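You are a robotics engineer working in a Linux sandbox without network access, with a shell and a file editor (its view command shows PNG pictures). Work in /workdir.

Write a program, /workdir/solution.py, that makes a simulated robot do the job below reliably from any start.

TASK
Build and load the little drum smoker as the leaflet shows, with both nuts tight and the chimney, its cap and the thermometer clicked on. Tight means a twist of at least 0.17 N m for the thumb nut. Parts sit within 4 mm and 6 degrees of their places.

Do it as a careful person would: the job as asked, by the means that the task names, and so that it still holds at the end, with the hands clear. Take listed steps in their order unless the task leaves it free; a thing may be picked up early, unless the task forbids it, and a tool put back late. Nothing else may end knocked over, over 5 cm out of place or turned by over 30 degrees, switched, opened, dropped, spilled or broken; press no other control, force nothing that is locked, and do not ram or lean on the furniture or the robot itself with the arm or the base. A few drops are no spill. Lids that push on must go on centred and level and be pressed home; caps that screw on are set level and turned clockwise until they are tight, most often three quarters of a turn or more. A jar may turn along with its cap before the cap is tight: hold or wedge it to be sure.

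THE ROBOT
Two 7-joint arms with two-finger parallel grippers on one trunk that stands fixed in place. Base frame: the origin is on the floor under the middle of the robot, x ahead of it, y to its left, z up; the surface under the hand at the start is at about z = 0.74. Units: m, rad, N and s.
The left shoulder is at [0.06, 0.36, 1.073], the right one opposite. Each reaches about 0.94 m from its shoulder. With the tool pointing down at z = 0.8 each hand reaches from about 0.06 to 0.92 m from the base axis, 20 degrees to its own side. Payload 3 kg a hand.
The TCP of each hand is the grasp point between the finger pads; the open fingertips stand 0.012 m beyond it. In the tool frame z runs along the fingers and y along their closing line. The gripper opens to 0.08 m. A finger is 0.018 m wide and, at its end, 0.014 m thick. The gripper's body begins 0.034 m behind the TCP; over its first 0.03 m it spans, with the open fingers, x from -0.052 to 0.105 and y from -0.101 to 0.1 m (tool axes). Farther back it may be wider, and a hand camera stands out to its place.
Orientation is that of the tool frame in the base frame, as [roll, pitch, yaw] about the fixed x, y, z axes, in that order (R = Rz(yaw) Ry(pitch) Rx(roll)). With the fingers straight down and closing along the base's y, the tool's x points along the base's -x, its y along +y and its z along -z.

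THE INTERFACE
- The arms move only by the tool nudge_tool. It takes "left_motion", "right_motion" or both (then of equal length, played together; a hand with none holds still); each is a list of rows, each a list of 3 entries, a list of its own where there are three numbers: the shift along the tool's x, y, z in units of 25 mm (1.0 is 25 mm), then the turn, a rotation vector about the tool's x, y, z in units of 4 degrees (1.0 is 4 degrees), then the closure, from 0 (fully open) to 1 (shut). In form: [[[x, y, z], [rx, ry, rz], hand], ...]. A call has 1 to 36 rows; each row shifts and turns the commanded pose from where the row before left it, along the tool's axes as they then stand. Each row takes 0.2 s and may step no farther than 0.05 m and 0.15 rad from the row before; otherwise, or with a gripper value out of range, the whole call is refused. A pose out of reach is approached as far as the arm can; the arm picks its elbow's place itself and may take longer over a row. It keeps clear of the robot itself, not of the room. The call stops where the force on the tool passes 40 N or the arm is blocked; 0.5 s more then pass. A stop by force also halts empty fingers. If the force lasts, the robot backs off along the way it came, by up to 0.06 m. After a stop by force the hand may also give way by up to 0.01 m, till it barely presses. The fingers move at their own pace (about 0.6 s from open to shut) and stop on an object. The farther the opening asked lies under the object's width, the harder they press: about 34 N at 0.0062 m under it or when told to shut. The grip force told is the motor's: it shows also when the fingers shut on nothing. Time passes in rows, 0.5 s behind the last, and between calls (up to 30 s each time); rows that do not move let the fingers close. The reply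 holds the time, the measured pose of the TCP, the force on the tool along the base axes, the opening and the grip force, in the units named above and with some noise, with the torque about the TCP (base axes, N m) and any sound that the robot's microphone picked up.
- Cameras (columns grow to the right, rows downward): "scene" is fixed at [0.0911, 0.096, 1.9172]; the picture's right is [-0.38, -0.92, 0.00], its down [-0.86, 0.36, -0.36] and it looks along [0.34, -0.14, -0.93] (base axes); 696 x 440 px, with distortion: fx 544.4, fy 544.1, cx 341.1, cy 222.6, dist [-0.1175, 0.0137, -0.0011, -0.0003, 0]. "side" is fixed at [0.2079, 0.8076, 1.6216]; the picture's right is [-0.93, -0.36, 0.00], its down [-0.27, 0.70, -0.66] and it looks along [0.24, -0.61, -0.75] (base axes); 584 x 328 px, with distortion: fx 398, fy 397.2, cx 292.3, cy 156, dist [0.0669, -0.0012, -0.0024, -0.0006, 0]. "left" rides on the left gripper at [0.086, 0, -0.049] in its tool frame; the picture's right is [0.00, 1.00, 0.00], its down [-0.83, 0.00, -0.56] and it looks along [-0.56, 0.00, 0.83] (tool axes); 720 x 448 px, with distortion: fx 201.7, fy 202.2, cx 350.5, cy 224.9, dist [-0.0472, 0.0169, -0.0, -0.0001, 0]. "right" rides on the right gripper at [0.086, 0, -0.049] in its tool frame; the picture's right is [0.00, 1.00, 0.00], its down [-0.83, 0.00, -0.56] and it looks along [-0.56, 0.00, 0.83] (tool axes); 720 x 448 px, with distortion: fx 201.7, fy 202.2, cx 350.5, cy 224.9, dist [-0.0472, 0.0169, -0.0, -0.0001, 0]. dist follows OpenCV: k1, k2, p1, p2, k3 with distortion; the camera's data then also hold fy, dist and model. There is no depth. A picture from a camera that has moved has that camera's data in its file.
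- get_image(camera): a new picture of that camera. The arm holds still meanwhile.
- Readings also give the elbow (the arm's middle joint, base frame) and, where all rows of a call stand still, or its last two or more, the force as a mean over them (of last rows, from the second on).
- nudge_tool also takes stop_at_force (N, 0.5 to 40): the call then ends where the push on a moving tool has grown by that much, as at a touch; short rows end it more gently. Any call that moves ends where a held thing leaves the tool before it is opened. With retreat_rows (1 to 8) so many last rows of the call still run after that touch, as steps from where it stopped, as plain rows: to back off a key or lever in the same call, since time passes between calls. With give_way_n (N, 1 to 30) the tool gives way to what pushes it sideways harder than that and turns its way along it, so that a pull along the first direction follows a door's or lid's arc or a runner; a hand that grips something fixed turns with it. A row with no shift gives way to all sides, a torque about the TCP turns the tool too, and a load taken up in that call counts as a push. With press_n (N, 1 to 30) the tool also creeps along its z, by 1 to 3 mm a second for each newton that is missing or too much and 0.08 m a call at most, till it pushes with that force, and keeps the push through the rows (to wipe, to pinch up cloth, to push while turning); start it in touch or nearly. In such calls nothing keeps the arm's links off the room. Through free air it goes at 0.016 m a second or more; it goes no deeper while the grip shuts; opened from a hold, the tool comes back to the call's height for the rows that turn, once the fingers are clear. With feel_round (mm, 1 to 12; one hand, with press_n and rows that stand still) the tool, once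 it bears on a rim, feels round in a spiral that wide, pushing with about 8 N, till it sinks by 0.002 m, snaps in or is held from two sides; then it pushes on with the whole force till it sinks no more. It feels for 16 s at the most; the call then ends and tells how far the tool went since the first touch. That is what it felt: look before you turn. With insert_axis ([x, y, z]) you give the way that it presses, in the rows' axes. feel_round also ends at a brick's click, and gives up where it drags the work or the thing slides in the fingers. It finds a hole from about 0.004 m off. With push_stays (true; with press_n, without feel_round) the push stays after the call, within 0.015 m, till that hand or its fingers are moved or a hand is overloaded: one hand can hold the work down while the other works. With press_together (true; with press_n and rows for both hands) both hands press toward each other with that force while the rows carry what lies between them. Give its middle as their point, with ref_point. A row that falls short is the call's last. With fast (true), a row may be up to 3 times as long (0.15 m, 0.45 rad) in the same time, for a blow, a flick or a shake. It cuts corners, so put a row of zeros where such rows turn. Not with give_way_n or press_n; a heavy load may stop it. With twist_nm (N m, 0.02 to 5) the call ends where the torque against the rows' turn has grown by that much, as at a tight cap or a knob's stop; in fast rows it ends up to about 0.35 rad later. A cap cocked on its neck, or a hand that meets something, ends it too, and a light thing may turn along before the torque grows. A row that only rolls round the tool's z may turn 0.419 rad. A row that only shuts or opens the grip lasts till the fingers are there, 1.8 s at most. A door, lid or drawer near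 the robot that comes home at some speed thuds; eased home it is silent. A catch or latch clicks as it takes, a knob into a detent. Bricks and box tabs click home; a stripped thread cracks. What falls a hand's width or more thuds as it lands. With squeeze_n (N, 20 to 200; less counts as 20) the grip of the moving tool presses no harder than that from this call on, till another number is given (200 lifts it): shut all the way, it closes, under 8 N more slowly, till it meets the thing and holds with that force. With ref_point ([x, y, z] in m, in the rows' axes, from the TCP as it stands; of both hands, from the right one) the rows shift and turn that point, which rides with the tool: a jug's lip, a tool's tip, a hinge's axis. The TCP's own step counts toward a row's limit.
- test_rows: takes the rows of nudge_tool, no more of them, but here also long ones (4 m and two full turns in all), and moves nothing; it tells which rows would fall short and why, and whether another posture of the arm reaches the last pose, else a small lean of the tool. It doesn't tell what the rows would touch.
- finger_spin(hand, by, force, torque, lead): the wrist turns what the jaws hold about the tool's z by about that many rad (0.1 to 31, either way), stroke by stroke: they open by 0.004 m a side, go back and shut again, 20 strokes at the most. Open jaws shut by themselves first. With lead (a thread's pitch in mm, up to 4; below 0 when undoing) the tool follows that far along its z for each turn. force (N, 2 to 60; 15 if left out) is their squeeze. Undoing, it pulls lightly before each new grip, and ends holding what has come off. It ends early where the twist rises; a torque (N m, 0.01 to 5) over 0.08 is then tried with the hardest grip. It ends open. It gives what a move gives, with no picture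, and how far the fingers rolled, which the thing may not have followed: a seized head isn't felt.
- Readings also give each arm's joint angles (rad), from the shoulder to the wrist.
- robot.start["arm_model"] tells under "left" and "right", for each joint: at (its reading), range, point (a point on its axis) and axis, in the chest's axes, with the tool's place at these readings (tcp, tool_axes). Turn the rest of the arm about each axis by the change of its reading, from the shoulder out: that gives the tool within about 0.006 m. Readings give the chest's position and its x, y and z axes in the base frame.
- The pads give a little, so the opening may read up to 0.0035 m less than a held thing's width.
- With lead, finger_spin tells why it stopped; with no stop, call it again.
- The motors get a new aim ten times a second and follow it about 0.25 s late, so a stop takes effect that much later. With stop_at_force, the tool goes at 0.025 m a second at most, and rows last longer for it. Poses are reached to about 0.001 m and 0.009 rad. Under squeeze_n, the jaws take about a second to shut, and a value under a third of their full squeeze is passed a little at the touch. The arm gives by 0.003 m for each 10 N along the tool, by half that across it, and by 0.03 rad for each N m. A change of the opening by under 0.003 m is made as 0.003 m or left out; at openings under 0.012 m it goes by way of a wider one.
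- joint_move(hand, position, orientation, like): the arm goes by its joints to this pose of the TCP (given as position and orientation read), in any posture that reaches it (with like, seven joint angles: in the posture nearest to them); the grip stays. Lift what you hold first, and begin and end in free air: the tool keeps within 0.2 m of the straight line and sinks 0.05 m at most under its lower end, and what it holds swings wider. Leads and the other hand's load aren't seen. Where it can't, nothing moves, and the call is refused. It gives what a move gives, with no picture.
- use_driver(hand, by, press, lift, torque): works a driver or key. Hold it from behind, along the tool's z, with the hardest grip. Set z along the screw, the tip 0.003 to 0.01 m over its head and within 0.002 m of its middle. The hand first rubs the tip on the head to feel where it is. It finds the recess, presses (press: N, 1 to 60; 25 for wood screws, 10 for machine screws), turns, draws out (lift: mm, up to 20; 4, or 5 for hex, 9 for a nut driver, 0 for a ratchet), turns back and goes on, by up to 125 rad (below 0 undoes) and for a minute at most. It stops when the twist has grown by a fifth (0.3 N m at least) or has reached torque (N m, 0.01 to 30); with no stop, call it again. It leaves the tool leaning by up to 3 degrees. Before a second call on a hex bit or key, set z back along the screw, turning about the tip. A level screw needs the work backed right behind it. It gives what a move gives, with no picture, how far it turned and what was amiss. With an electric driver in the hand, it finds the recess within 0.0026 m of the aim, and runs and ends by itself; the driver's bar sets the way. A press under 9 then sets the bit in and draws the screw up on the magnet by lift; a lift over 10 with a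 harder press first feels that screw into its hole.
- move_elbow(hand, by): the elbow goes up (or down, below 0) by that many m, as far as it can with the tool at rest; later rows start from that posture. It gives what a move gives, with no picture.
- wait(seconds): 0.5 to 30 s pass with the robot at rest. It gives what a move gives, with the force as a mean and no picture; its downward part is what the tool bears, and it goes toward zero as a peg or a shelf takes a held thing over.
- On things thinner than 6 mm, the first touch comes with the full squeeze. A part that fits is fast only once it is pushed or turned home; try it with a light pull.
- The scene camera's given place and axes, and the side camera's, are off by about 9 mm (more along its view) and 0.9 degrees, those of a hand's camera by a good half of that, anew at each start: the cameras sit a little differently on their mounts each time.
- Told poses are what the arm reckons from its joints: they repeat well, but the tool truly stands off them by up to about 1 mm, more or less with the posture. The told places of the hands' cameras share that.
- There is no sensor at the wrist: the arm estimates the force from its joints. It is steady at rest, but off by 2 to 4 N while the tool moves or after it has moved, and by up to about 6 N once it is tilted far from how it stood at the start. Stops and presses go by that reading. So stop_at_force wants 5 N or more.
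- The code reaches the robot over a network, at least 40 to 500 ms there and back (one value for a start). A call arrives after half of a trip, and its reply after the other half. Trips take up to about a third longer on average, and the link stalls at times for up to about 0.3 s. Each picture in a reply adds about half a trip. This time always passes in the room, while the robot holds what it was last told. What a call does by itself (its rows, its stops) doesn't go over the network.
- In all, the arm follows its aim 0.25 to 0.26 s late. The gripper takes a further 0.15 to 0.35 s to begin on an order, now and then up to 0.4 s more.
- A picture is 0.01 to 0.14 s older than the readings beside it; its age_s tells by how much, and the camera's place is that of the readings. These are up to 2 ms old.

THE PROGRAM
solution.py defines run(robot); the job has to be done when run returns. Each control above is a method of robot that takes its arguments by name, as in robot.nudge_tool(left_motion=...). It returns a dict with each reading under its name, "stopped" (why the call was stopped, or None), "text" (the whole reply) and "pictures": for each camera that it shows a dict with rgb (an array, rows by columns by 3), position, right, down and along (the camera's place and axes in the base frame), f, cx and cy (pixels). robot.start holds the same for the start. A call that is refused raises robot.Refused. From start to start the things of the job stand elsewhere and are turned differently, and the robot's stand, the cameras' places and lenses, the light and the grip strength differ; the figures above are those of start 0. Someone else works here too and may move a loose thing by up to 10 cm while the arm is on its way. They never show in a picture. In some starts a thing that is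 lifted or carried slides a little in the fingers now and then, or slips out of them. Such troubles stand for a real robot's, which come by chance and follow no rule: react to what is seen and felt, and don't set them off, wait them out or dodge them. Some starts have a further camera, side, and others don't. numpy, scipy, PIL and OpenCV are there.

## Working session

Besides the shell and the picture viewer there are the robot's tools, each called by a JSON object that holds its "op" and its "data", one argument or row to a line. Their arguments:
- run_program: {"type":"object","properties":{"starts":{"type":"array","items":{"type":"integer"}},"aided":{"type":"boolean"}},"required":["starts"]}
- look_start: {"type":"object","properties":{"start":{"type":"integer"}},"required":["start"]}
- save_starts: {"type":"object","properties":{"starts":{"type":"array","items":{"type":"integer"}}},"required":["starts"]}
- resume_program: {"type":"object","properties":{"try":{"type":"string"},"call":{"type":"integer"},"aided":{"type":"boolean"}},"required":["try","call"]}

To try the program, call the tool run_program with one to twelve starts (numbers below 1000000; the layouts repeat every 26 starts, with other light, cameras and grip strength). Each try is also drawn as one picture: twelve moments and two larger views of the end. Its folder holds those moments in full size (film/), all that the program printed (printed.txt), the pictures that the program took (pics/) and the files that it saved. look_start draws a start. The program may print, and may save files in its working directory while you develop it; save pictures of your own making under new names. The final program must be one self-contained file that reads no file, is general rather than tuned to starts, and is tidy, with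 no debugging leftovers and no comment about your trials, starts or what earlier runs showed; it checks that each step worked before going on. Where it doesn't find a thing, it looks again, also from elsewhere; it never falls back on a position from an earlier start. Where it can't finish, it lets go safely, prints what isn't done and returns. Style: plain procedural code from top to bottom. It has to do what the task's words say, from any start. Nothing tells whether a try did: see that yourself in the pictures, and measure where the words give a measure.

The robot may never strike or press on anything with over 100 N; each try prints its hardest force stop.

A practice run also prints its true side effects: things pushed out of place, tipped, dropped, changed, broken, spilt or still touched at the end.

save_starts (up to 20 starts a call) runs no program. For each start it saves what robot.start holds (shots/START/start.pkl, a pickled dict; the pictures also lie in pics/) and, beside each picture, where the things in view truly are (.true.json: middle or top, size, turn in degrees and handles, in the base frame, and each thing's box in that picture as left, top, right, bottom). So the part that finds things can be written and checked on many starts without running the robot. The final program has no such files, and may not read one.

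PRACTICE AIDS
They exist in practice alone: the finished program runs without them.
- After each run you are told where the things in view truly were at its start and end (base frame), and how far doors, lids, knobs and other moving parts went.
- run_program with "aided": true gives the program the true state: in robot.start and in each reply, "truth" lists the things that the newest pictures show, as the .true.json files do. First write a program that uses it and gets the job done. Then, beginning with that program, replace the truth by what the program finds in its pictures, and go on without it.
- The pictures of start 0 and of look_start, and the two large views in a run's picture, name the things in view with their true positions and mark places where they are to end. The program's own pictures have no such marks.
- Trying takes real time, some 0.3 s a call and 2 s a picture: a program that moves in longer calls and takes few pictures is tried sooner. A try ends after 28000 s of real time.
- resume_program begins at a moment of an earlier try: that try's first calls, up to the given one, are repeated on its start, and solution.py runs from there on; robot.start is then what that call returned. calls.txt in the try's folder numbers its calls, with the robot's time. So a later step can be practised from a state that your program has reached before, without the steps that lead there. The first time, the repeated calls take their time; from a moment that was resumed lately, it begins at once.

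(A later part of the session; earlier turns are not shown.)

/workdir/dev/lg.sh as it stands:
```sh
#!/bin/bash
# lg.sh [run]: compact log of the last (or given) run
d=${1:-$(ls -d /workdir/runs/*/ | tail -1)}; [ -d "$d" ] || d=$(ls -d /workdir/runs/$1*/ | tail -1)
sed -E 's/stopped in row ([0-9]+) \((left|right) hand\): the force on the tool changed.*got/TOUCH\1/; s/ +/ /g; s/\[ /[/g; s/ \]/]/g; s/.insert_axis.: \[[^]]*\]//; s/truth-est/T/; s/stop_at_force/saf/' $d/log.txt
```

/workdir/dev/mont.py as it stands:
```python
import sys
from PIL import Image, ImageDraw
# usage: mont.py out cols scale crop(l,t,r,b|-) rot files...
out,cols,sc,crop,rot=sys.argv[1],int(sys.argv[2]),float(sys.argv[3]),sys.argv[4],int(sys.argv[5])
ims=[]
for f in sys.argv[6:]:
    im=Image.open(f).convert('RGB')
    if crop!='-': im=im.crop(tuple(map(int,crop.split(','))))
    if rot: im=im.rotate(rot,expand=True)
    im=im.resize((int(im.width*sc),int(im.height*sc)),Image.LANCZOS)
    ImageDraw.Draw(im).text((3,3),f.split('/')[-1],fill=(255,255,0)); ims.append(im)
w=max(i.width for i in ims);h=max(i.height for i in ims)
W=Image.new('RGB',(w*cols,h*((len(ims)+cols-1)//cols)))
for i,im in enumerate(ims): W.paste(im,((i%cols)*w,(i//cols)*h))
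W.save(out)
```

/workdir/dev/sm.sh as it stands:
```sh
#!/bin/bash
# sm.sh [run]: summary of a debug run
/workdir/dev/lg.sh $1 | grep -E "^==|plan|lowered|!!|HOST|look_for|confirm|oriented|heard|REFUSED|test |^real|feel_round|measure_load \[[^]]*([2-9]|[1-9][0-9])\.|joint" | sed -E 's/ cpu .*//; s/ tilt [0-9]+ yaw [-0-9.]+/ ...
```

{"op": "resume_program", "data": {
  "try": "033_start50",
  "call": 83,
  "aided": true
}}

```text
start 50: the program ran to its end; ended at 1496 s after 494 calls; force stops 0; side effects: none; picture: runs/034_start50/film.png
truly, at the start (base frame, m): charcoal basket middle [0.555, -0.355, 0.762], turned -90.0 degrees; briquette middle [0.785, -0.223, 0.769], turned -111.0 degrees; briquette middle [0.72, -0.183, 0.769], turned -9.0 degrees; briquette middle [0.641, -0.223, 0.769], turned 9.0 degrees; briquette middle [0.509, -0.135, 0.769], turned -108.0 degrees; hickory chunk middle [0.481, -0.191, 0.771], turned -69.0 degrees; smoker drum middle [0.657, 0.469, 0.811], turned -170.0 degrees; hanging rod middle [0.511, 0.07, 0.767], turned -90.0 degrees; hanging rod middle [0.566, 0.07, 0.767], turned -90.0 degrees; sausage hanger middle [0.637, 0.21, 0.817], turned 0.0 degrees; sausage hanger middle [0.677, 0.21, 0.817], turned 0.0 degrees; sausage hanger middle [0.717, 0.21, 0.817], turned 0.0 degrees; sausage hanger middle [0.757, 0.21, 0.817], turned 0.0 degrees; smoker lid middle [0.732, -0.35, 0.785], turned -90.0 degrees; thumb nut middle [0.564, -0.157, 0.763], turned 154.0 degrees; thumb nut middle [0.498, -0.078, 0.763], turned 76.0 degrees
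truly, at the end (base frame, m): charcoal basket middle [0.715, 0.007, 0.79], turned -91.0 degrees; briquette middle [0.755, 0.006, 0.8], turned -172.0 degrees; briquette middle [0.714, -0.034, 0.8], turned -10.0 degrees; briquette middle [0.715, 0.05, 0.8], turned 23.0 degrees; briquette middle [0.674, 0.007, 0.8], turned -170.0 degrees; hickory chunk middle [0.715, 0.008, 0.802], turned -70.0 degrees; smoker drum middle [0.714, 0.005, 0.882], turned 89.0 degrees; hanging rod middle [0.69, 0.007, 0.925], turned -90.0 degrees; hanging rod middle [0.737, 0.007, 0.925], turned -91.0 degrees; sausage hanger middle [0.714, 0.046, 0.897], turned -91.0 degrees; sausage hanger middle [0.715, -0.011, 0.897], turned -91.0 degrees; sausage hanger middle [0.713, -0.039, 0.897], turned -91.0 degrees; sausage hanger middle [0.715, 0.019, 0.897], turned -90.0 degrees; smoker lid middle [0.714, 0.006, 0.967], turned -90.0 degrees; thumb nut middle [0.713, -0.11, 0.837], turned 140.0 degrees; thumb nut middle [0.716, 0.122, 0.837], turned 51.0 degrees
Trying again: the left hand was stopped on its way.
Trying again: the briquette is not where it was.
Trying again: the hanger does not sit at its place.
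Trying again: the chimney is upside down.
Trying again: the right hand was stopped on its way.
Trying again: the chimney is not where it was.
Trying again: the chimney is not where it was.
Trying again: the chimney is not where it was.
Trying again: the chimney is not where it was.
Trying again: the chimney is not where it was.
Trying again: the chimney is not where it was.
The smoker is built and loaded.
```

```bash
cd /workdir; dev/sm.sh | cut -c1-700; cat /tmp/fakes.txt
```

```text
5 briquette: | plan [139.3 -207.7 -0.2] l0.0 y-90.0 s0.84 T[-0.2 0.2 0.6] left [0. 0. 27.] pitch 0 |90 t186/4 l nudge 11 [78.1 -137.8 120.1] y-90 l0.4 F [-2.4 0.3 -1.5] Mz0.11 gap 0.0/27 q3 0.3 stopped in row 6 (left hand): the held thing left the tool; the commanded pose is now the measur |!! Trying again: the left hand was stopped on its way. | look_for briquette ['briquette [227.2 -75.8 -1.] l0.0 y-90.0 s0.85 T[0. 0.3 1.6]', 'briquette [132.8 -191.3 -0.1] l0.0 y-90.0 s0.97 T[-0.5 0.7 0.5]'] | plan [132.8 -191.3 -0.1] l0.0 y-90.0 s0.97 T[-0.5 0.7 0.5] left [0. 0. 27.] pitch 0 |!! Trying again: the briquette is not where it was. | look_for briquette ['briquette [227.2 -75.8 -1.] l0.0 y-90.0
6 briquette: | plan [140. -220.6 -0.2] l0.0 y-90.0 s0.91 T[-0.3 0.9 0.6] right [0. 0. 27.] pitch 0 | lowered 0.7 | confirm [0.1 -0.1 0.1 0.1 0.1 -0.] s0.53 T[-1. 0.1 0.8]
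7 drum: | plan [-454.4 -60.4 0.9] l8.5 y-169.7 s0.76 T[-0.2 1.8 0.1] left [31.2 66.8 106.] pitch 0 |143 t313/49 l nudge 5 {'press_n': 8, 'feel_round': 4} [-27. -71.2 186.6] y-117 l0.7 F [-0.7 -4.8 1.2] Mz-0.01 gap 3.4/34 q3 0.3 {'the left tool went since the first touch': [-0.0047, -0.0023 | measure_load [1.9 0. 2.8 -0.2 0.4 -0.1] drum [-4.8 0.9 96.9] l0.8 y89.7 s0.46 T[0.5 1.9 1.3] | lowered -0.9 | confirm [0. -0.2 2.3 -0.1 -0.1 0.4] s0.69 T[0.8 0.8 -1.3]
8 nut: | plan [82.2 -217.8 -0.2] l0.0 y-90.0 s0.68 T[-1.1 0.2 0.5] left [-4. 0. 21.5] pitch 15 | measure_load [3.1 -0.1 -2.3 0. 6.7 0.] nut [-119.8 -2.7 103.7] l6.7 y-90.3 s0.30 T[0.4 0.6 -0.7] |160 t346/16 l nudge 5 {'press_n': 8, 'feel_round': 4} [-121.2 -0.5 102.] y-91 l22.1 F [1.1 1.8 -0.2] Mz-0.07 gap 23.7/34 q3 0.4 stopped in row 5 (left hand): it sank and bears again, or is h | lowered 2.7 | confirm [1.3 0.6 0.1 -0.5 -1.2 0.] s0.49 T[-0.2 4.7 1.]
9 nut: | plan [161.1 -152.8 -0.6] l0.0 y-90.0 s0.71 T[0. 0.1 1.] right [-4. 0. 21.5] pitch 15 |174 t371/8 r nudge 5 {'press_n': 8, 'feel_round': 4} [119.2 -5. 101.6] y88 l14.9 F [-1.9 -0.6 -0.2] Mz0.19 gap 23.9/34 q3 0.0 stopped in row 5 (right hand): it sank and bears again, or is he | lowered 0.5 | confirm [-2. -0.5 2.3 0.1 0.3 -0.] s0.43 T[-0. 1.6 -1.3]
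10 :
11 rod: | plan [-64.1 -150.5 14.2] l90.0 y90.1 s0.63 T[0.4 1.9 1.7] left [-9. 0. -20.] pitch 90 | lowered 1.0 | confirm [-0.3 0. -0.1 0. -0. 0.2] s0.82 T[0.3 3.7 1.9]
12 rod: | plan [-65.7 -209. 14.1] l90.0 y90.2 s0.59 T[3.9 0.3 1.7] left [-9. 0. 0.] pitch 90 | lowered 0.1 | confirm [-0.4 -0. -0. 0. -0. 0.1] s0.86 T[0.4 3.2 1.6]
13 hanger: | plan [-204.2 -0.6 100.4] l0.2 y-0.0 s0.66 T[1.3 2. -0.2] left [0. 0. 15.] pitch 0 | lowered 2.6 | confirm [-0.1 0.8 6.1 -0.5 0.2 -0.] s0.77 T[-0. -0.5 -4.5] | confirm [0.4 -0.6 0.2 0.2 0.1 -0.] s0.65 T[-0.6 0.4 1.4]
14 hanger: | plan [-204.3 -40.4 100.6] l0.2 y-0.2 s0.70 T[1.1 1.8 -0.5] left [0. 0. 15.] pitch 0 | lowered 2.0 | confirm [0.8 -1.5 3.3 -0.5 0.3 -0.7] s0.75 T[1. 1.3 -2.] | confirm [0.4 -0.7 0.1 -0. -0. -0.1] s0.59 T[1.2 0.2 1.2]
15 hanger: |286 t870/5 r joint 0 {'hand': 'right'} [525.5 -316.9 346.9] y-0 l0.2 F [-0.3 -1.8 -1.] Mz0.10 gap 80.0/0 q3 -0.3  | plan [-204.6 39. 101.2] l0.2 y0.0 s0.61 T[1.6 1.7 -0.9] left [0. 0. 15.] pitch 0 | lowered 2.6 | confirm [-1.1 0.9 4.2 -0.9 0.4 -0.5] s0.68 T[0.8 0.3 -3.] | confirm [-1.5 -0.6 2.6 -0.5 -0.8 0.9] s0.59 T[0.5 1.6 -1.5] |!! Trying again: the hanger does not sit at its place. | look_for hanger ['hanger [-204.4 -80.2 100.6] l0.2 y-0.1 s0.68 T[0.7 1.8 -0.6]', 'hanger [-12.1 -4.8 180.9] l2.0 y-90.9 s0.59 T[-0.3 2.9 -0.8]'] | plan [-12.1 -4.8 180.9] l2.0 y-90.9 s0.59 T[-0.3 2.9 -0.8] left [0. 0. 15.] pitch 0 | lowered 1.8 | confirm [0.5 2.5 6.1 -0.7 0.2 0.1] s0.71 T[0.7 -0.
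16 hanger: | plan [-204.4 -80.2 100.6] l0.2 y-0.1 s0.68 T[0.7 1.8 -0.6] left [0. 0. 15.] pitch 0 | lowered 2.1 | confirm [-0.3 0.2 6.2 2.2 -0.2 -0.1] s0.58 T[0.4 -2.1 -5.2] | confirm [-0.4 -1.8 2.1 -1.1 -0.8 -0.1] s0.63 T[0.2 1.8 -1.1]
17 lid: | plan [355.4 15.4 -2.4] l0.4 y-90.2 s0.81 T[0.9 1.4 3.4] right [0. 0. 57.] pitch 0 | lowered -1.8 | confirm [0.2 0.5 -0.6 -0.2 0.1 0.1] s0.74 T[-0.4 -0.3 0.8]
18 thermometer: | plan [-233.9 -193.9 0.6] l0.0 y-90.0 s0.81 left [0. 0. 33.] pitch 0 | lowered 11.3 |366 t1015/9 l nudge 5 {'press_n': 15} [-44.8 -7.2 254.4] y-70 l0.3 F [-1.7 1.5 9.3] Mz-0.04 gap 34.7/34 q3 0.4 {'heard': 'snap'} | confirm [0.2 0.3 -0.1 -0.2 0.1 0.] s0.83 
19 chimney: | oriented chimney [241.2 -197.5 15.] l90.0 y-49.0 s0.64 [0.6 -0.8 0.] | plan [241.2 -197.5 15.] l90.0 y-49.0 s0.64 right [-4.5 0. 36.] pitch 40 | lowered 0.7 |!! Trying again: the chimney is upside down. | look_for chimney ['chimney [285.6 -164.9 14.1] l88.6 y131.3 s0.65 '] | plan [285.6 -164.9 14.1] l88.6 y131.3 s0.65 right [-4.5 0. 36.] pitch 40 |!! Trying again: the right hand was stopped on its way. | look_for chimney [] | look_for chimney ['chimney [-201.3 -249.7 13.6] l90.0 y176.2 s0.43 '] | oriented chimney [-201.3 -249.7 13.6] l90.0 y176.2 s0.43 [1. 0.1 -0.] |!! Trying again: the chimney is not where it was. | look_for chimney [] | look_for chimney ['chimney [-202.8 -249
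20 cap: | plan [105.1 -153.9 -0.2] l0.0 y-90.0 s0.74 right [0. 0. 15.5] pitch 0 | lowered 2.0 |561 t1459/10 r nudge 5 {'press_n': 15} [44.5 2.9 273.9] y80 l0.2 F [-7.9 -3.8 14.3] Mz0.01 gap 36.1/34 q3 -0.4 {'heard': 'snap'} | confirm [-0.2 -0.4 -0.2 0.1 -0. -0.] s0.58  |!! The smoker is built and loaded. |real 3096
0: The smoker is built and loaded.
0: 642.6999999999998 198 63
2: SHORT 168 left 202 ['call', 'play', 'move', 'travel', 'take']
2: SHORT 168 left 184 ['call', 'play', 'move', 'travel', 'take']
2: SHORT 168 left 188 ['call', 'play', 'move', 'travel', 'take']
2: SHORT 168 left 211 ['call', 'play', 'move', 'travel', 'take']
2: SHORT 168 left 211 ['call', 'play', 'move', 'travel', 'take']
2: SHORT 169 left 214 ['call', 'play', 'feel', 'take', 'take']
2: SHORT 171 left 196 ['call', 'play', 'move', 'travel', 'lower']
5: SHORT 2 right 195 ['call', 'play', 'move', 'travel', 'take']
5: SHORT 2 right 196 ['call', 'play', 'move', 'travel', 'take']
5: SHORT 2 right 196 ['call', 'play', 'move', 'travel', 'take']
5: SHORT 3 right 197 ['call', 'play', 'feel', 'take', 'take']
5: SHORT 3 right 198 ['call', 'play', 'feel', 'take', 'take']
5: SHORT 3 right 199 ['call', 'play', 'feel', 'take', 'take']
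5: SHORT 3 right 200 ['call', 'play', 'feel', 'take', 'take']
7: The smoker is built and loaded.
7: 660.2 203 64
11: SHORT 13 right 213 ['call', 'play', 'move', 'travel', 'set_down']
11: SHORT 13 right 206 ['call', 'play', 'move', 'travel', 'set_down']
11: SHORT 13 right 201 ['call', 'play', 'move', 'travel', 'set_down']
11: SHORT 13 right 200 ['call', 'play', 'move', 'travel', 'set_down']
11: SHORT 13 right 203 ['call', 'play', 'move', 'travel', 'set_down']
11: SHORT 13 right 210 ['call', 'play', 'move', 'travel', 'set_down']
11: SHORT 17 right 205 ['call', 'play', 'move', 'travel', 'take']
13: The smoker is built and loaded.
13: 644.8999999999997 198 63
17: SHORT 181 right 199 ['call', 'play', 'move', 'travel', 'set_down']
17: SHORT 181 right 199 ['call', 'play', 'move', 'travel', 'set_down']
17: SHORT 182 right 201 ['call', 'play', 'feel', 'set_down', 'install']
17: SHORT 182 right 202 ['call', 'play', 'feel', 'set_down', 'install']
17: SHORT 182 right 204 ['call', 'play', 'feel', 'set_down', 'install']
17: SHORT 182 right 205 ['call', 'play', 'feel', 'set_down', 'install']
17: SHORT 182 right 207 ['call', 'play', 'feel', 'set_down', 'install']
21: SHORT 2 right 204 ['call', 'play', 'move', 'travel', 'take']
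21: SHORT 2 right 205 ['call', 'play', 'move', 'travel', 'take']
21: SHORT 2 right 205 ['call', 'play', 'move', 'travel', 'take']
21: SHORT 3 right 206 ['call', 'play', 'feel', 'take', 'take']
21: SHORT 3 right 206 ['call', 'play', 'feel', 'take', 'take']
21: SHORT 3 right 207 ['call', 'play', 'feel', 'take', 'take']
21: SHORT 3 right 208 ['call', 'play', 'feel', 'take', 'take']
```

```bash
cd /workdir; dev/lg.sh | sed -n '/== 19 /,/== 20/p' | grep -v " pic " | grep -vE "fast.: True.*gap 80" | cut -c1-250 | head -70
```

```text
== 19 install chimney
369 t1021/3 l nudge 14 {'fast': True} [-517.2 -318.1 350.] y0 l0.0 F [-0.2 -2.5 -0.4] Mz0.07 gap 42.6/0 q3 0.0 
 oriented chimney [241.2 -197.5 15.] l90.0 y-49.0 s0.64 [0.6 -0.8 0.]
 plan chimney [241.2 -197.5 15.] l90.0 y-49.0 s0.64 right [-4.5 0. 36.] pitch 40 cpu 0.8
375 t1034/5 r nudge 17 {'fast': True} [269.5 -174.7 79.9] y-51 l50.3 F [-2.8 -0.5 0.2] Mz-0.27 gap 40.9/0 q3 0.7 
 take [-0.1 -0.1 0. -0. -0. -0.] chimney [241.3 -197.7 15.] l90.0 y-49.6 s0.47 
377 t1038/3 r nudge 13 {'saf': 9} [269.1 -175.2 19.6] y-51 l49.7 F [-3.1 0.7 -0.4] Mz-0.17 gap 40.9/0 q3 0.7 
378 t1039/4 r nudge 1 [269.1 -175.1 19.7] y-51 l49.7 F [-2.8 0.8 -0.2] Mz-0.18 gap 28.1/34 q3 0.7 
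379 t1045/16 r nudge 28 [52.3 -0.9 282.1] y65 l40.4 F [-2.3 -0.1 -2.1] Mz-0.27 gap 28.1/34 q3 1.2 
 measure_load [-0. -0.2 -0.3 0. 0.1 -0.] chimney [46.7 2.1 247.6] l0.1 y65.1 s0.43 
 follow [1. 2.7 -0.6 -0. 0. -0.2] lid [-0.7 -1.8 182.5] l0.1 y-85.0 s0.71 T[-0.6 -0.7 0.7] tilt 0 yaw -85.0
381 t1047/3 r nudge 2 [47.9 0.1 273.] y65 l40.1 F [-1. -0.6 -2.9] Mz-0.20 gap 28.1/34 q3 1.2 
382 t1048/5 r nudge 8 {'saf': 6} [48.7 0.9 266.5] y65 l40.1 F [-2.2 -1.1 -2.2] Mz-0.15 gap 28.1/34 q3 1.2 TOUCH5 
383 t1050/10 r nudge 5 {'press_n': 8} [48.7 0.3 256.7] y65 l40.4 F [-2.6 -0.7 8.5] Mz-0.20 gap 28.1/34 q3 1.2 
 lowered 0.7
384 t1052/11 r nudge 5 {'press_n': 15} [48.7 0.5 256.6] y65 l40.5 F [-3.2 -0.9 14.] Mz-0.22 gap 28.1/34 q3 1.2 
385 t1053/12 r nudge 5 {'press_n': 22} [48.7 0.5 256.5] y65 l40.8 F [-4.3 -1.5 21.] Mz-0.21 gap 28.1/34 q3 1.2 
386 t1055/11 r nudge 5 {'press_n': 30} [49.1 0.5 249.7] y65 l41.0 F [-5.2 -0.9 25.3] Mz-0.14 gap 28.1/34 q3 1.1 
!! Trying again: the chimney is upside down.
387 t1061/18 r nudge 27 [268.9 -179. 27.8] y-52 l50.0 F [-2.9 1.6 -1.1] Mz-0.27 gap 28.1/34 q3 0.6 
388 t1062/3 r nudge 2 [270.8 -174.9 39.6] y-52 l50.1 F [-2.5 2.3 -1.3] Mz-0.34 gap 28.1/34 q3 0.6 
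389 t1064/6 r nudge 6 {'saf': 6} [269.9 -176. 21.1] y-52 l49.6 F [-1.3 -0.9 -0.8] Mz-0.23 gap 28.1/34 q3 0.6 TOUCH6 
390 t1066/4 r nudge 6 [269.8 -176.3 86.3] y-52 l49.6 F [-2.1 -0.6 -3.5] Mz-0.34 gap 37.2/0 q3 0.7 
 look_for chimney ['chimney [285.6 -164.9 14.1] l88.6 y131.3 s0.65 ']
 plan chimney [285.6 -164.9 14.1] l88.6 y131.3 s0.65 right [-4.5 0. 36.] pitch 40 cpu 0.7
398 t1078/3 r nudge 11 {'fast': True} [257.9 -186.9 79.6] y128 l48.6 F [-2.1 -1.2 -0.4] Mz0.20 gap 40.9/0 q3 0.8 
 take [0.1 0.1 -0. -0. -0. -0.1] chimney [285.5 -164.7 14.1] l88.6 y131.3 s0.40 
400 t1081/5 r nudge 13 {'saf': 9} [256.2 -187.1 18.6] y128 l48.7 F [-3.7 1.5 0.2] Mz0.27 gap 40.9/0 q3 0.7 
401 t1082/3 r nudge 1 [256.2 -187.1 18.7] y128 l48.7 F [-3.6 1.4 0.1] Mz0.27 gap 28.1/34 q3 0.7 
402 t1084/4 r nudge 21 [257.8 -187.2 187.8] y128 l48.7 F [-1.9 0.5 0.] Mz0.05 gap 0.0/20 q3 0.9 stopped in row 5 (right hand): the held thing left the tool; the commanded pose is now the measured one 
!! Trying again: the right hand was stopped on its way.
403 t1087/3 r nudge 6 [258.4 -187.4 252.6] y128 l48.6 F [-2.7 0.8 -1.3] Mz0.05 gap 37.0/0 q3 0.8 
 look_for chimney []
411 t1108/4 l nudge 15 {'fast': True} [1.2 -194.1 189.1] y-98 l12.2 F [0. 1.5 -0.8] Mz0.19 gap 79.6/0 q3 0.6 
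413 t1111/3 l nudge 9 {'fast': True} [-0.7 -193.6 149.2] y-37 l12.2 F [0.1 -0.3 -2.4] Mz0.11 gap 79.6/0 q3 0.4 
415 t1113/3 l nudge 9 {'fast': True} [0.9 -193.9 150.2] y22 l12.3 F [0.1 0.1 0.3] Mz0.08 gap 79.6/0 q3 0.3 
 look_for chimney ['chimney [-201.3 -249.7 13.6] l90.0 y176.2 s0.43 ']
417 t1122/9 l nudge 9 {'fast': True} [-203.1 -225.9 61.6] y3 l12.0 F [-1.3 0.6 -2.7] Mz0.21 gap 79.6/0 q3 -0.0 
419 t1126/5 l nudge 17 {'fast': True} [-202.4 -225.9 101.3] y-176 l11.7 F [-0.2 0.8 -1.1] Mz0.01 gap 79.6/0 q3 1.2 
 oriented chimney [-201.3 -249.7 13.6] l90.0 y176.2 s0.43 [1. 0.1 -0.]
!! Trying again: the chimney is not where it was.
421 t1129/4 l nudge 12 {'fast': True} [-202.6 -226.2 149.2] y-80 l11.9 F [-0.4 1.8 0.] Mz0.12 gap 79.6/0 q3 1.1 
423 t1132/2 l nudge 9 {'fast': True} [-202.9 -225.7 150.1] y-19 l12.3 F [-0.4 2.5 -1.5] Mz0.04 gap 79.6/0 q3 1.0 
425 t1134/2 l nudge 9 {'fast': True} [-202. -226.2 150.1] y40 l12.3 F [0.9 -1.2 -1.5] Mz0.14 gap 79.6/0 q3 0.9 
 look_for chimney []
427 t1148/13 l nudge 14 {'fast': True} [0.5 -194.2 189.2] y-97 l11.8 F [-0.1 0. -0.5] Mz0.10 gap 79.6/0 q3 1.0 
429 t1151/3 l nudge 9 {'fast': True} [0.1 -193.5 150.4] y-38 l12.2 F [0.7 0.8 -1.6] Mz0.22 gap 79.6/0 q3 0.9 
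431 t1153/3 l nudge 9 {'fast': True} [-0.1 -193.9 149.8] y23 l11.7 F [-1.8 1.4 -2.3] Mz0.09 gap 79.6/0 q3 0.8 
 look_for chimney ['chimney [-202.8 -249.7 13.9] l90.0 y8.8 s0.42 ']
433 t1161/8 l nudge 9 {'fast': True} [-204. -225.5 61.4] y4 l11.8 F [0.8 -0.3 -1.2] Mz0.33 gap 79.6/0 q3 0.4 
435 t1166/5 l nudge 17 {'fast': True} [-204.6 -225.4 101.4] y-176 l12.0 F [1.6 2.4 0.] Mz0.29 gap 79.6/0 q3 1.3 
 oriented chimney [-202.8 -249.7 13.9] l90.0 y8.8 s0.42 [1. 0.1 0.]
!! Trying again: the chimney is not where it was.
437 t1169/4 l nudge 12 {'fast': True} [-204.1 -226.3 149.8] y-79 l12.2 F [-0.2 0. -1.4] Mz0.03 gap 79.6/0 q3 1.3 
439 t1172/2 l nudge 9 {'fast': True} [-204.2 -225.9 150.1] y-19 l12.0 F [1. -0.4 -1.3] Mz-0.04 gap 79.6/0 q3 1.1 
441 t1174/3 l nudge 9 {'fast': True} [-204.5 -226.1 149.7] y40 l11.8 F [-0.8 -0.1 -2.] Mz-0.01 gap 79.6/0 q3 1.1 
 look_for chimney []
443 t1186/12 l nudge 14 {'fast': True} [0.9 -192.9 188.7] y-97 l12.2 F [1. -0.2 -1.6] Mz0.08 gap 79.6/0 q3 1.1 
445 t1188/3 l nudge 9 {'fast': True} [-0. -194. 150.4] y-38 l11.9 F [-0.3 0.9 -0.3] Mz0.09 gap 79.6/0 q3 1.0 
447 t1191/3 l nudge 9 {'fast': True} [0.7 -193.4 149.2] y23 l11.9 F [0.9 1.3 -1.9] Mz0.08 gap 79.6/0 q3 0.9 
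 look_for chimney ['chimney [-200.7 -249.6 13.4] l90.0 y17.5 s0.42 ']
449 t1201/10 l nudge 9 {'fast': True} [-202.9 -225.4 61.5] y3 l11.9 F [0.3 1.3 -0.8] Mz0.17 gap 79.6/0 q3 0.5 
451 t1205/4 l nudge 17 {'fast': True} [-200.7 -225.9 101.3] y-177 l12.1 F [-1. 0.5 -1.3] Mz-0.05 gap 79.6/0 q3 1.3 
 oriented chimney [-200.7 -249.6 13.4] l90.0 y17.5 s0.42 [1. 0.1 0.]
!! Trying again: the chimney is not where it was.
453 t1209/4 l nudge 12 {'fast': True} [-202.4 -225.7 150.3] y-80 l11.9 F [0.7 0.5 -2.1] Mz0.09 gap 79.6/0 q3 1.3 
455 t1211/2 l nudge 9 {'fast': True} [-202.3 -225.6 149.6] y-20 l12.0 F [-1. 1.4 -2.5] Mz0.07 gap 79.6/0 q3 1.2 
457 t1214/3 l nudge 9 {'fast': True} [-202.2 -225.8 150.] y41 l11.9 F [0.2 0.5 -1.] Mz-0.10 gap 79.6/0 q3 1.2 
 look_for chimney []
459 t1228/14 l nudge 14 {'fast': True} [0.5 -194. 189.1] y-98 l11.8 F [1.5 -1.1 -1.1] Mz0.12 gap 79.6/0 q3 1.2 
```

View /workdir/runs/034_start50/film.png

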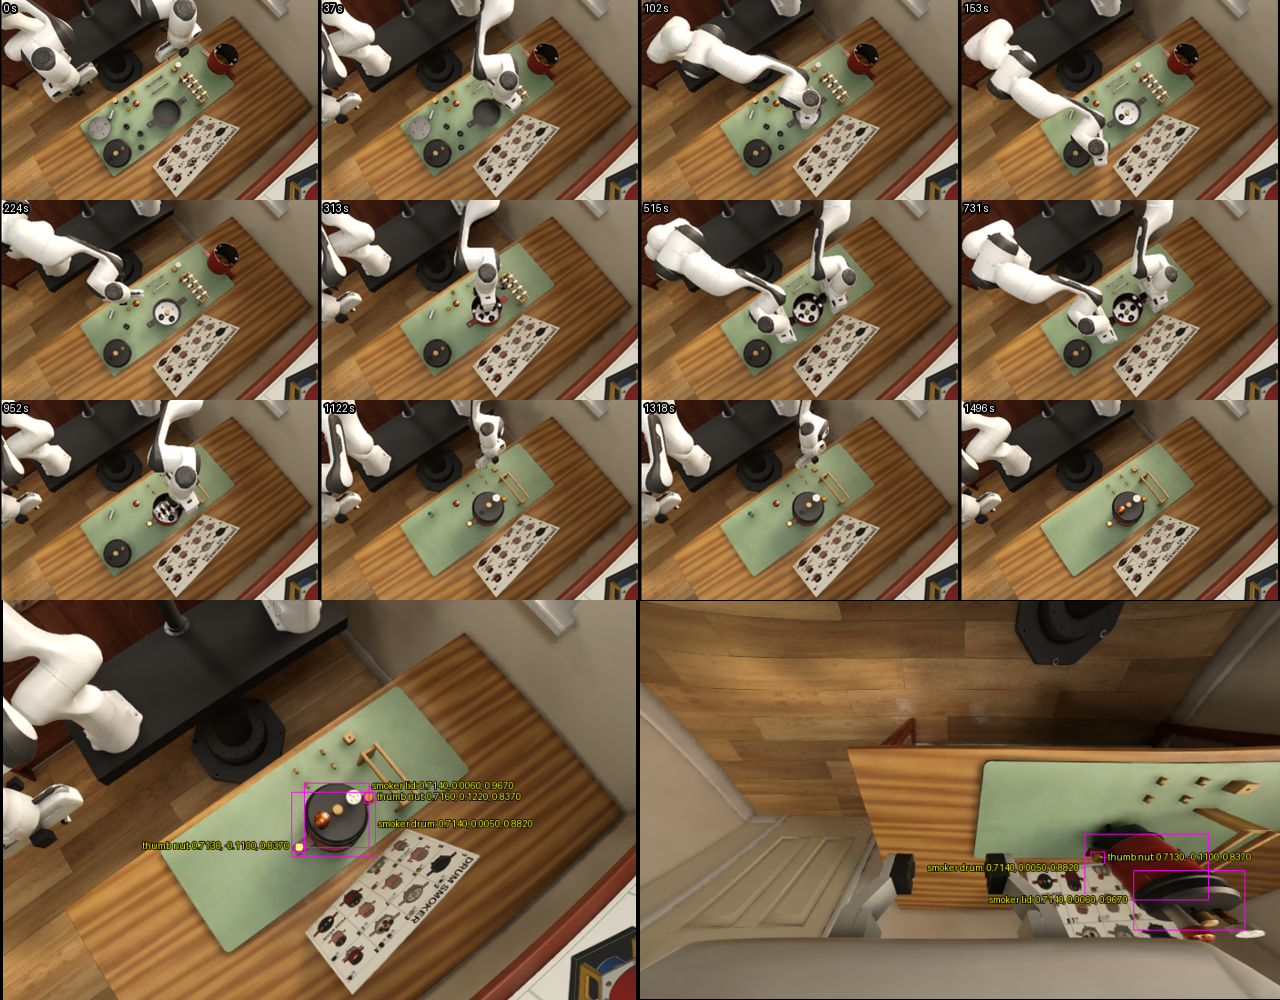

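```bash
cd /workdir; dev/lg.sh | sed -n '/== 19 /,$p' | grep -v " pic " | grep -vE "fast.: True.*gap (80|79)" | tail -48 | cut -c1-200; ls runs/034*/pics | grep png | awk -F_ '$1>370 && $1<420' | tr '\n' ' '; python dev/mont.py v/a.png 3 0.7 - 180 $(ls runs/034*/pics/*.png | awk -F/ '{split($4,a,"_"); if (a[1]+0>400 && a[1]+0<422) print}' | head -9)
```

```text
 look_for chimney []
 look_for chimney ['chimney [259.5 -184.1 -0.4] l0.1 y-90.0 s0.70 ']
 oriented chimney [259.2 -184.2 0.4] l0.1 y-90.0 s0.66 [0. 0. 1.]
 plan chimney [259.2 -184.2 0.4] l0.1 y-90.0 s0.66 right [0. 0. 37.] pitch 0 cpu 0.8
540 t1420/4 r nudge 15 {'fast': True} [258.7 -184.4 97.1] y60 l0.5 F [-1.5 -0.5 0.] Mz0.08 gap 40.9/0 q3 -0.5 
 take [-0. -0. -0. -0. -0. -0.] chimney [259.2 -184.2 0.3] l0.1 y60.0 s0.59 
542 t1423/3 r nudge 13 {'saf': 9} [259.3 -183.6 38.] y60 l0.3 F [-0.6 -0.1 0.6] Mz0.04 gap 40.9/0 q3 -0.4 
543 t1425/2 r nudge 1 [259.4 -183.7 37.8] y60 l0.3 F [-0.7 0. 0.5] Mz0.04 gap 28.8/34 q3 -0.4 
544 t1429/8 r nudge 15 [43. 0.1 282.4] y65 l0.4 F [-0.2 -1.9 0.4] Mz0.00 gap 28.8/34 q3 -0.4 
 measure_load [-0. -0.1 0. -0.1 0. 0.] chimney [42.9 -0.2 245.1] l0.4 y65.3 s0.75 
 follow [-0.3 0.8 -0.2 0. -0. 0.1] lid [-1.5 -2.1 182.2] l0.1 y-84.9 s0.68 T[-0.3 0.5 0.9] tilt 0 yaw -84.0
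546 t1431/4 r nudge 2 [42.5 2. 274.] y65 l0.5 F [0.3 -0.6 -1.1] Mz0.07 gap 28.8/34 q3 -0.4 
547 t1434/7 r nudge 8 {'saf': 6} [44.2 2.1 259.2] y65 l0.3 F [-0.7 -2.4 0.8] Mz0.00 gap 28.8/34 q3 -0.4 TOUCH8 
 lowered 1.6
548 t1435/9 r nudge 5 {'press_n': 15} [44.2 2.2 258.8] y65 l0.4 F [-1.8 -3.4 14.7] Mz-0.03 gap 28.8/35 q3 -0.4 
549 t1437/9 r nudge 5 {'press_n': 22} [44.7 2.5 257.9] y65 l0.6 F [-7.2 -6.6 22.4] Mz0.00 gap 28.8/34 q3 -0.4 {'heard': 'snap'}
550 t1439/4 r nudge 6 [43.3 1.3 308.9] y65 l0.1 F [0.6 -0.1 0.1] Mz0.17 gap 36.7/0 q3 -0.4 
 confirm [1.4 -0.3 -1.5 -1. 0.6 0.] chimney [43.6 3.3 218.7] l1.2 y-84.9 s0.82 
## saved 19 at call 551 real 2997 cpu 197
== 20 install cap
 plan cap [105.1 -153.9 -0.2] l0.0 y-90.0 s0.74 right [0. 0. 15.5] pitch 0 cpu 3.3
553 t1446/3 r nudge 11 {'fast': True} [104.7 -153.8 75.5] y75 l0.1 F [-0.4 0.6 -0.2] Mz0.01 gap 48.7/0 q3 -0.3 
 take [0.3 0. 0.1 0. 0. -0.] cap [105. -153.6 -0.1] l0.0 y75.0 s0.69 
555 t1450/3 r nudge 14 {'saf': 9} [104.7 -153. 15.2] y75 l0.2 F [-0.9 -1.2 -0.5] Mz0.19 gap 48.7/0 q3 -0.3 
556 t1451/2 r nudge 1 [104.9 -152.9 14.9] y75 l0.1 F [-0.8 -1.3 -0.6] Mz0.19 gap 36.1/34 q3 -0.3 
557 t1454/6 r nudge 13 [43.2 1.8 297.8] y80 l0.3 F [-0.3 -1.1 0.3] Mz0.03 gap 36.1/34 q3 -0.4 
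 measure_load [-0.1 -0.1 -0.4 -0.1 0. 0.] cap [44.1 1.8 284.] l0.4 y79.9 s0.48 
 follow [-0.5 -0.5 0. -0. 0. -0.] chimney [44.1 2.7 220.2] l0.1 y-84.9 s0.65 
559 t1455/2 r nudge 2 [44.2 2.6 290.3] y80 l0.2 F [-0.9 -1.1 1.1] Mz0.00 gap 36.1/34 q3 -0.4 
560 t1457/7 r nudge 7 {'saf': 6} [44.3 2.9 275.1] y80 l0.2 F [-1.9 -0.5 1.9] Mz0.00 gap 36.1/34 q3 -0.4 TOUCH7 
 lowered 2.0
561 t1459/10 r nudge 5 {'press_n': 15} [44.5 2.9 273.9] y80 l0.2 F [-7.9 -3.8 14.3] Mz0.01 gap 36.1/34 q3 -0.4 {'heard': 'snap'}
562 t1461/6 r nudge 6 [44.1 3.1 331.2] y80 l0.2 F [-0.8 -1.8 -1.8] Mz-0.01 gap 44.1/0 q3 -0.4 
 confirm [-0.2 -0.4 -0.2 0.1 -0. -0.] cap [44.5 2.6 258.4] l0.1 y-84.9 s0.58 
## saved 20 at call 563 real 3047 cpu 201
564 t1465/4 r nudge 14 {'fast': True} [526.7 -316. 348.3] y0 l0.5 F [-1.4 -0.5 0.2] Mz0.04 gap 44.1/0 q3 -0.6 
 follow [-0.7 -1.2 0. -0. -0. 0.5] drum [0.6 -3.7 71.1] l0.1 y-90.5 s0.60 T[0.4 1.7 0.1] tilt 0 yaw 89.0
 square_lid [-0.1 0. 0.1 -0. -0. 0.] thermometer [-45.9 -7.8 221.4] l0.1 y-84.4 s0.91 
 square_lid [-0.4 -0.1 0.2 0. -0. -0.] cap [45.7 1.8 258.8] l0.1 y-84.4 s0.67 
569 t1477/6 l nudge 15 {'fast': True} [0.1 -3.3 283.3] y-84 l0.2 F [-0.4 0.6 -0.6] Mz0.01 gap 38.0/0 q3 0.5 
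570 t1481/3 l nudge 14 {'saf': 6} [0.8 -2.9 242.2] y-84 l0.2 F [1.8 2. -3.1] Mz0.11 gap 38.0/0 q3 0.5 
571 t1483/7 l nudge 4 [0.5 -3.7 242.4] y-90 l0.3 F [0.1 0.1 -0.3] Mz0.12 gap 25.6/34 q3 0.5 
572 t1486/4 l nudge 4 [0.1 -3.9 288.3] y-90 l0.3 F [-0.5 -0.7 -1.1] Mz0.18 gap 37.8/0 q3 0.5 
 follow [-0.2 -0. 0. -0. -0. -0.1] drum [0.7 -3.9 71.1] l0.1 y-90.5 s0.60 T[0.6 1.8 0.1] tilt 0 yaw 89.0
 square_lid [3.8 0.3 0.1 -0. 0. 0.] thermometer [-46.1 -4.1 221.4] l0.1 y-84.5 s0.92 
 square_lid [-5.7 -0.3 0.2 0. -0. -0.] cap [46. -3.7 258.8] l0.1 y-84.5 s0.71 
!! The smoker is built and loaded.
real 3096 cpu 203
371_left.png 373_left.png 375_left.png 378_left.png 382_left.png 387_left.png 389_left.png 391_left.png 393_left.png 397_right.png 401_right.png 405_right.png 409_left.png 414_left.png 419_left.png 
```

View /workdir/v/a.png

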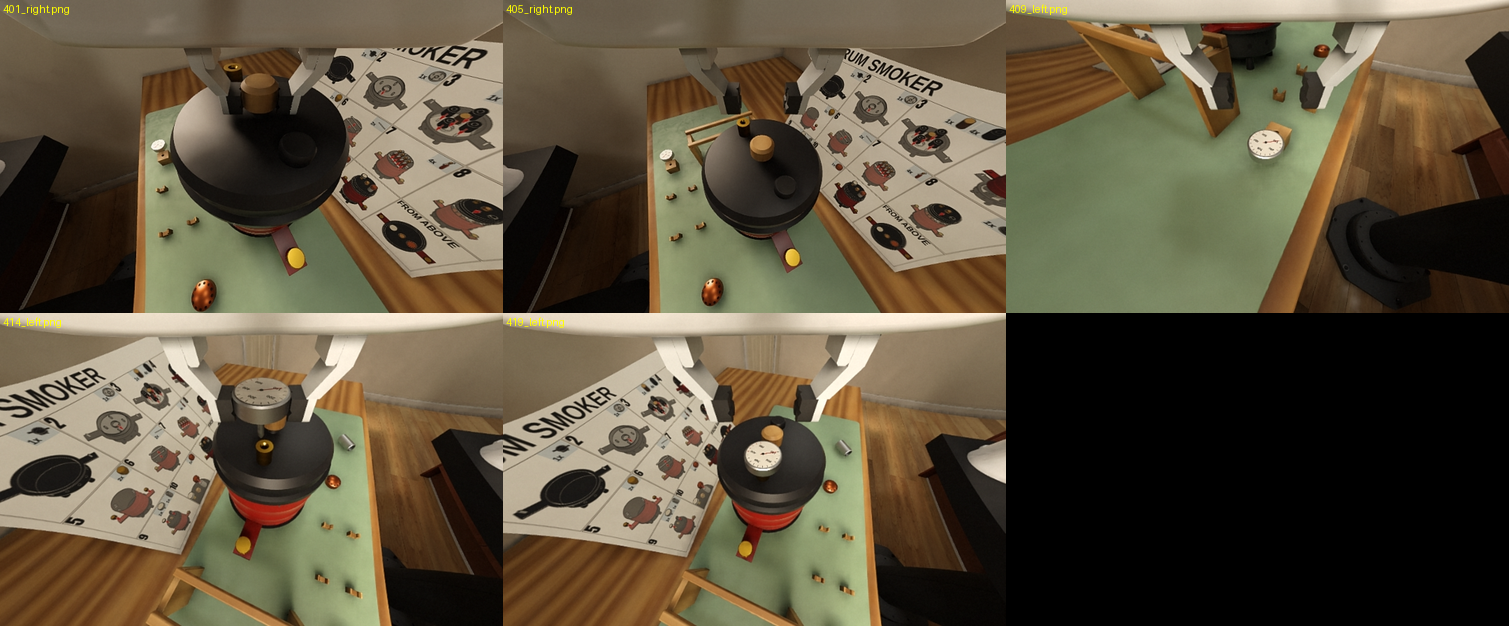

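```bash
cd /workdir; ls; ls src dev; wc -l src/*
```

```text
__pycache__
dev
pics
runs
shots
solution.py
src
start0
v
dev:
ba.py
build.sh
cal.pkl
common.py
dbg.py
dim.py
ed.py
fake.py
geo.py
lg.sh
lib0.py
m0.pkl
m1.pkl
mont.py
o1.txt
o2.txt
only.sh
res.sh
shape.py
sm.sh
src_old
t0.py
t1.py
t10.py
t11.py
t12.py
t13.py
t14.py
t15.py
t16.py
t17.py
t18.py
t2.py
t20.py
t21.py
t22.py
t23.py
t24.py
t25.py
t26.py
t27.py
t3.py
t4.py
t5.py
t6.py
t7.py
t8.py
t9.py
u1.py
u2.py
u3.py
u4.py
u5.py
u6.py
u7.py
u8.py
v1.py
v2.py
v3.py
w.pkl
w0.pkl
w1.py
w11.pkl
w2.py
w3.py
w4.py
w5.py
world0.pkl
world11.pkl
world12.pkl
world13.pkl
world17.pkl
world2.pkl
world21.pkl
world24.pkl
world3.pkl
world5.pkl
world7.pkl
world9.pkl
x1.py
x2.py
x3.py
x4.py
x5.py
x6.py
x7.py

src:
a_geom.py
b_parts.py
c_motion.py
d_see.py
e_calib.py
f_find.py
g_plan.py
h_handle.py
i_survey.py
j_steps.py
  196 src/a_geom.py
   76 src/b_parts.py
  123 src/c_motion.py
  201 src/d_see.py
   47 src/e_calib.py
  162 src/f_find.py
  276 src/g_plan.py
  152 src/h_handle.py
  100 src/i_survey.py
  242 src/j_steps.py
 1575 total
```

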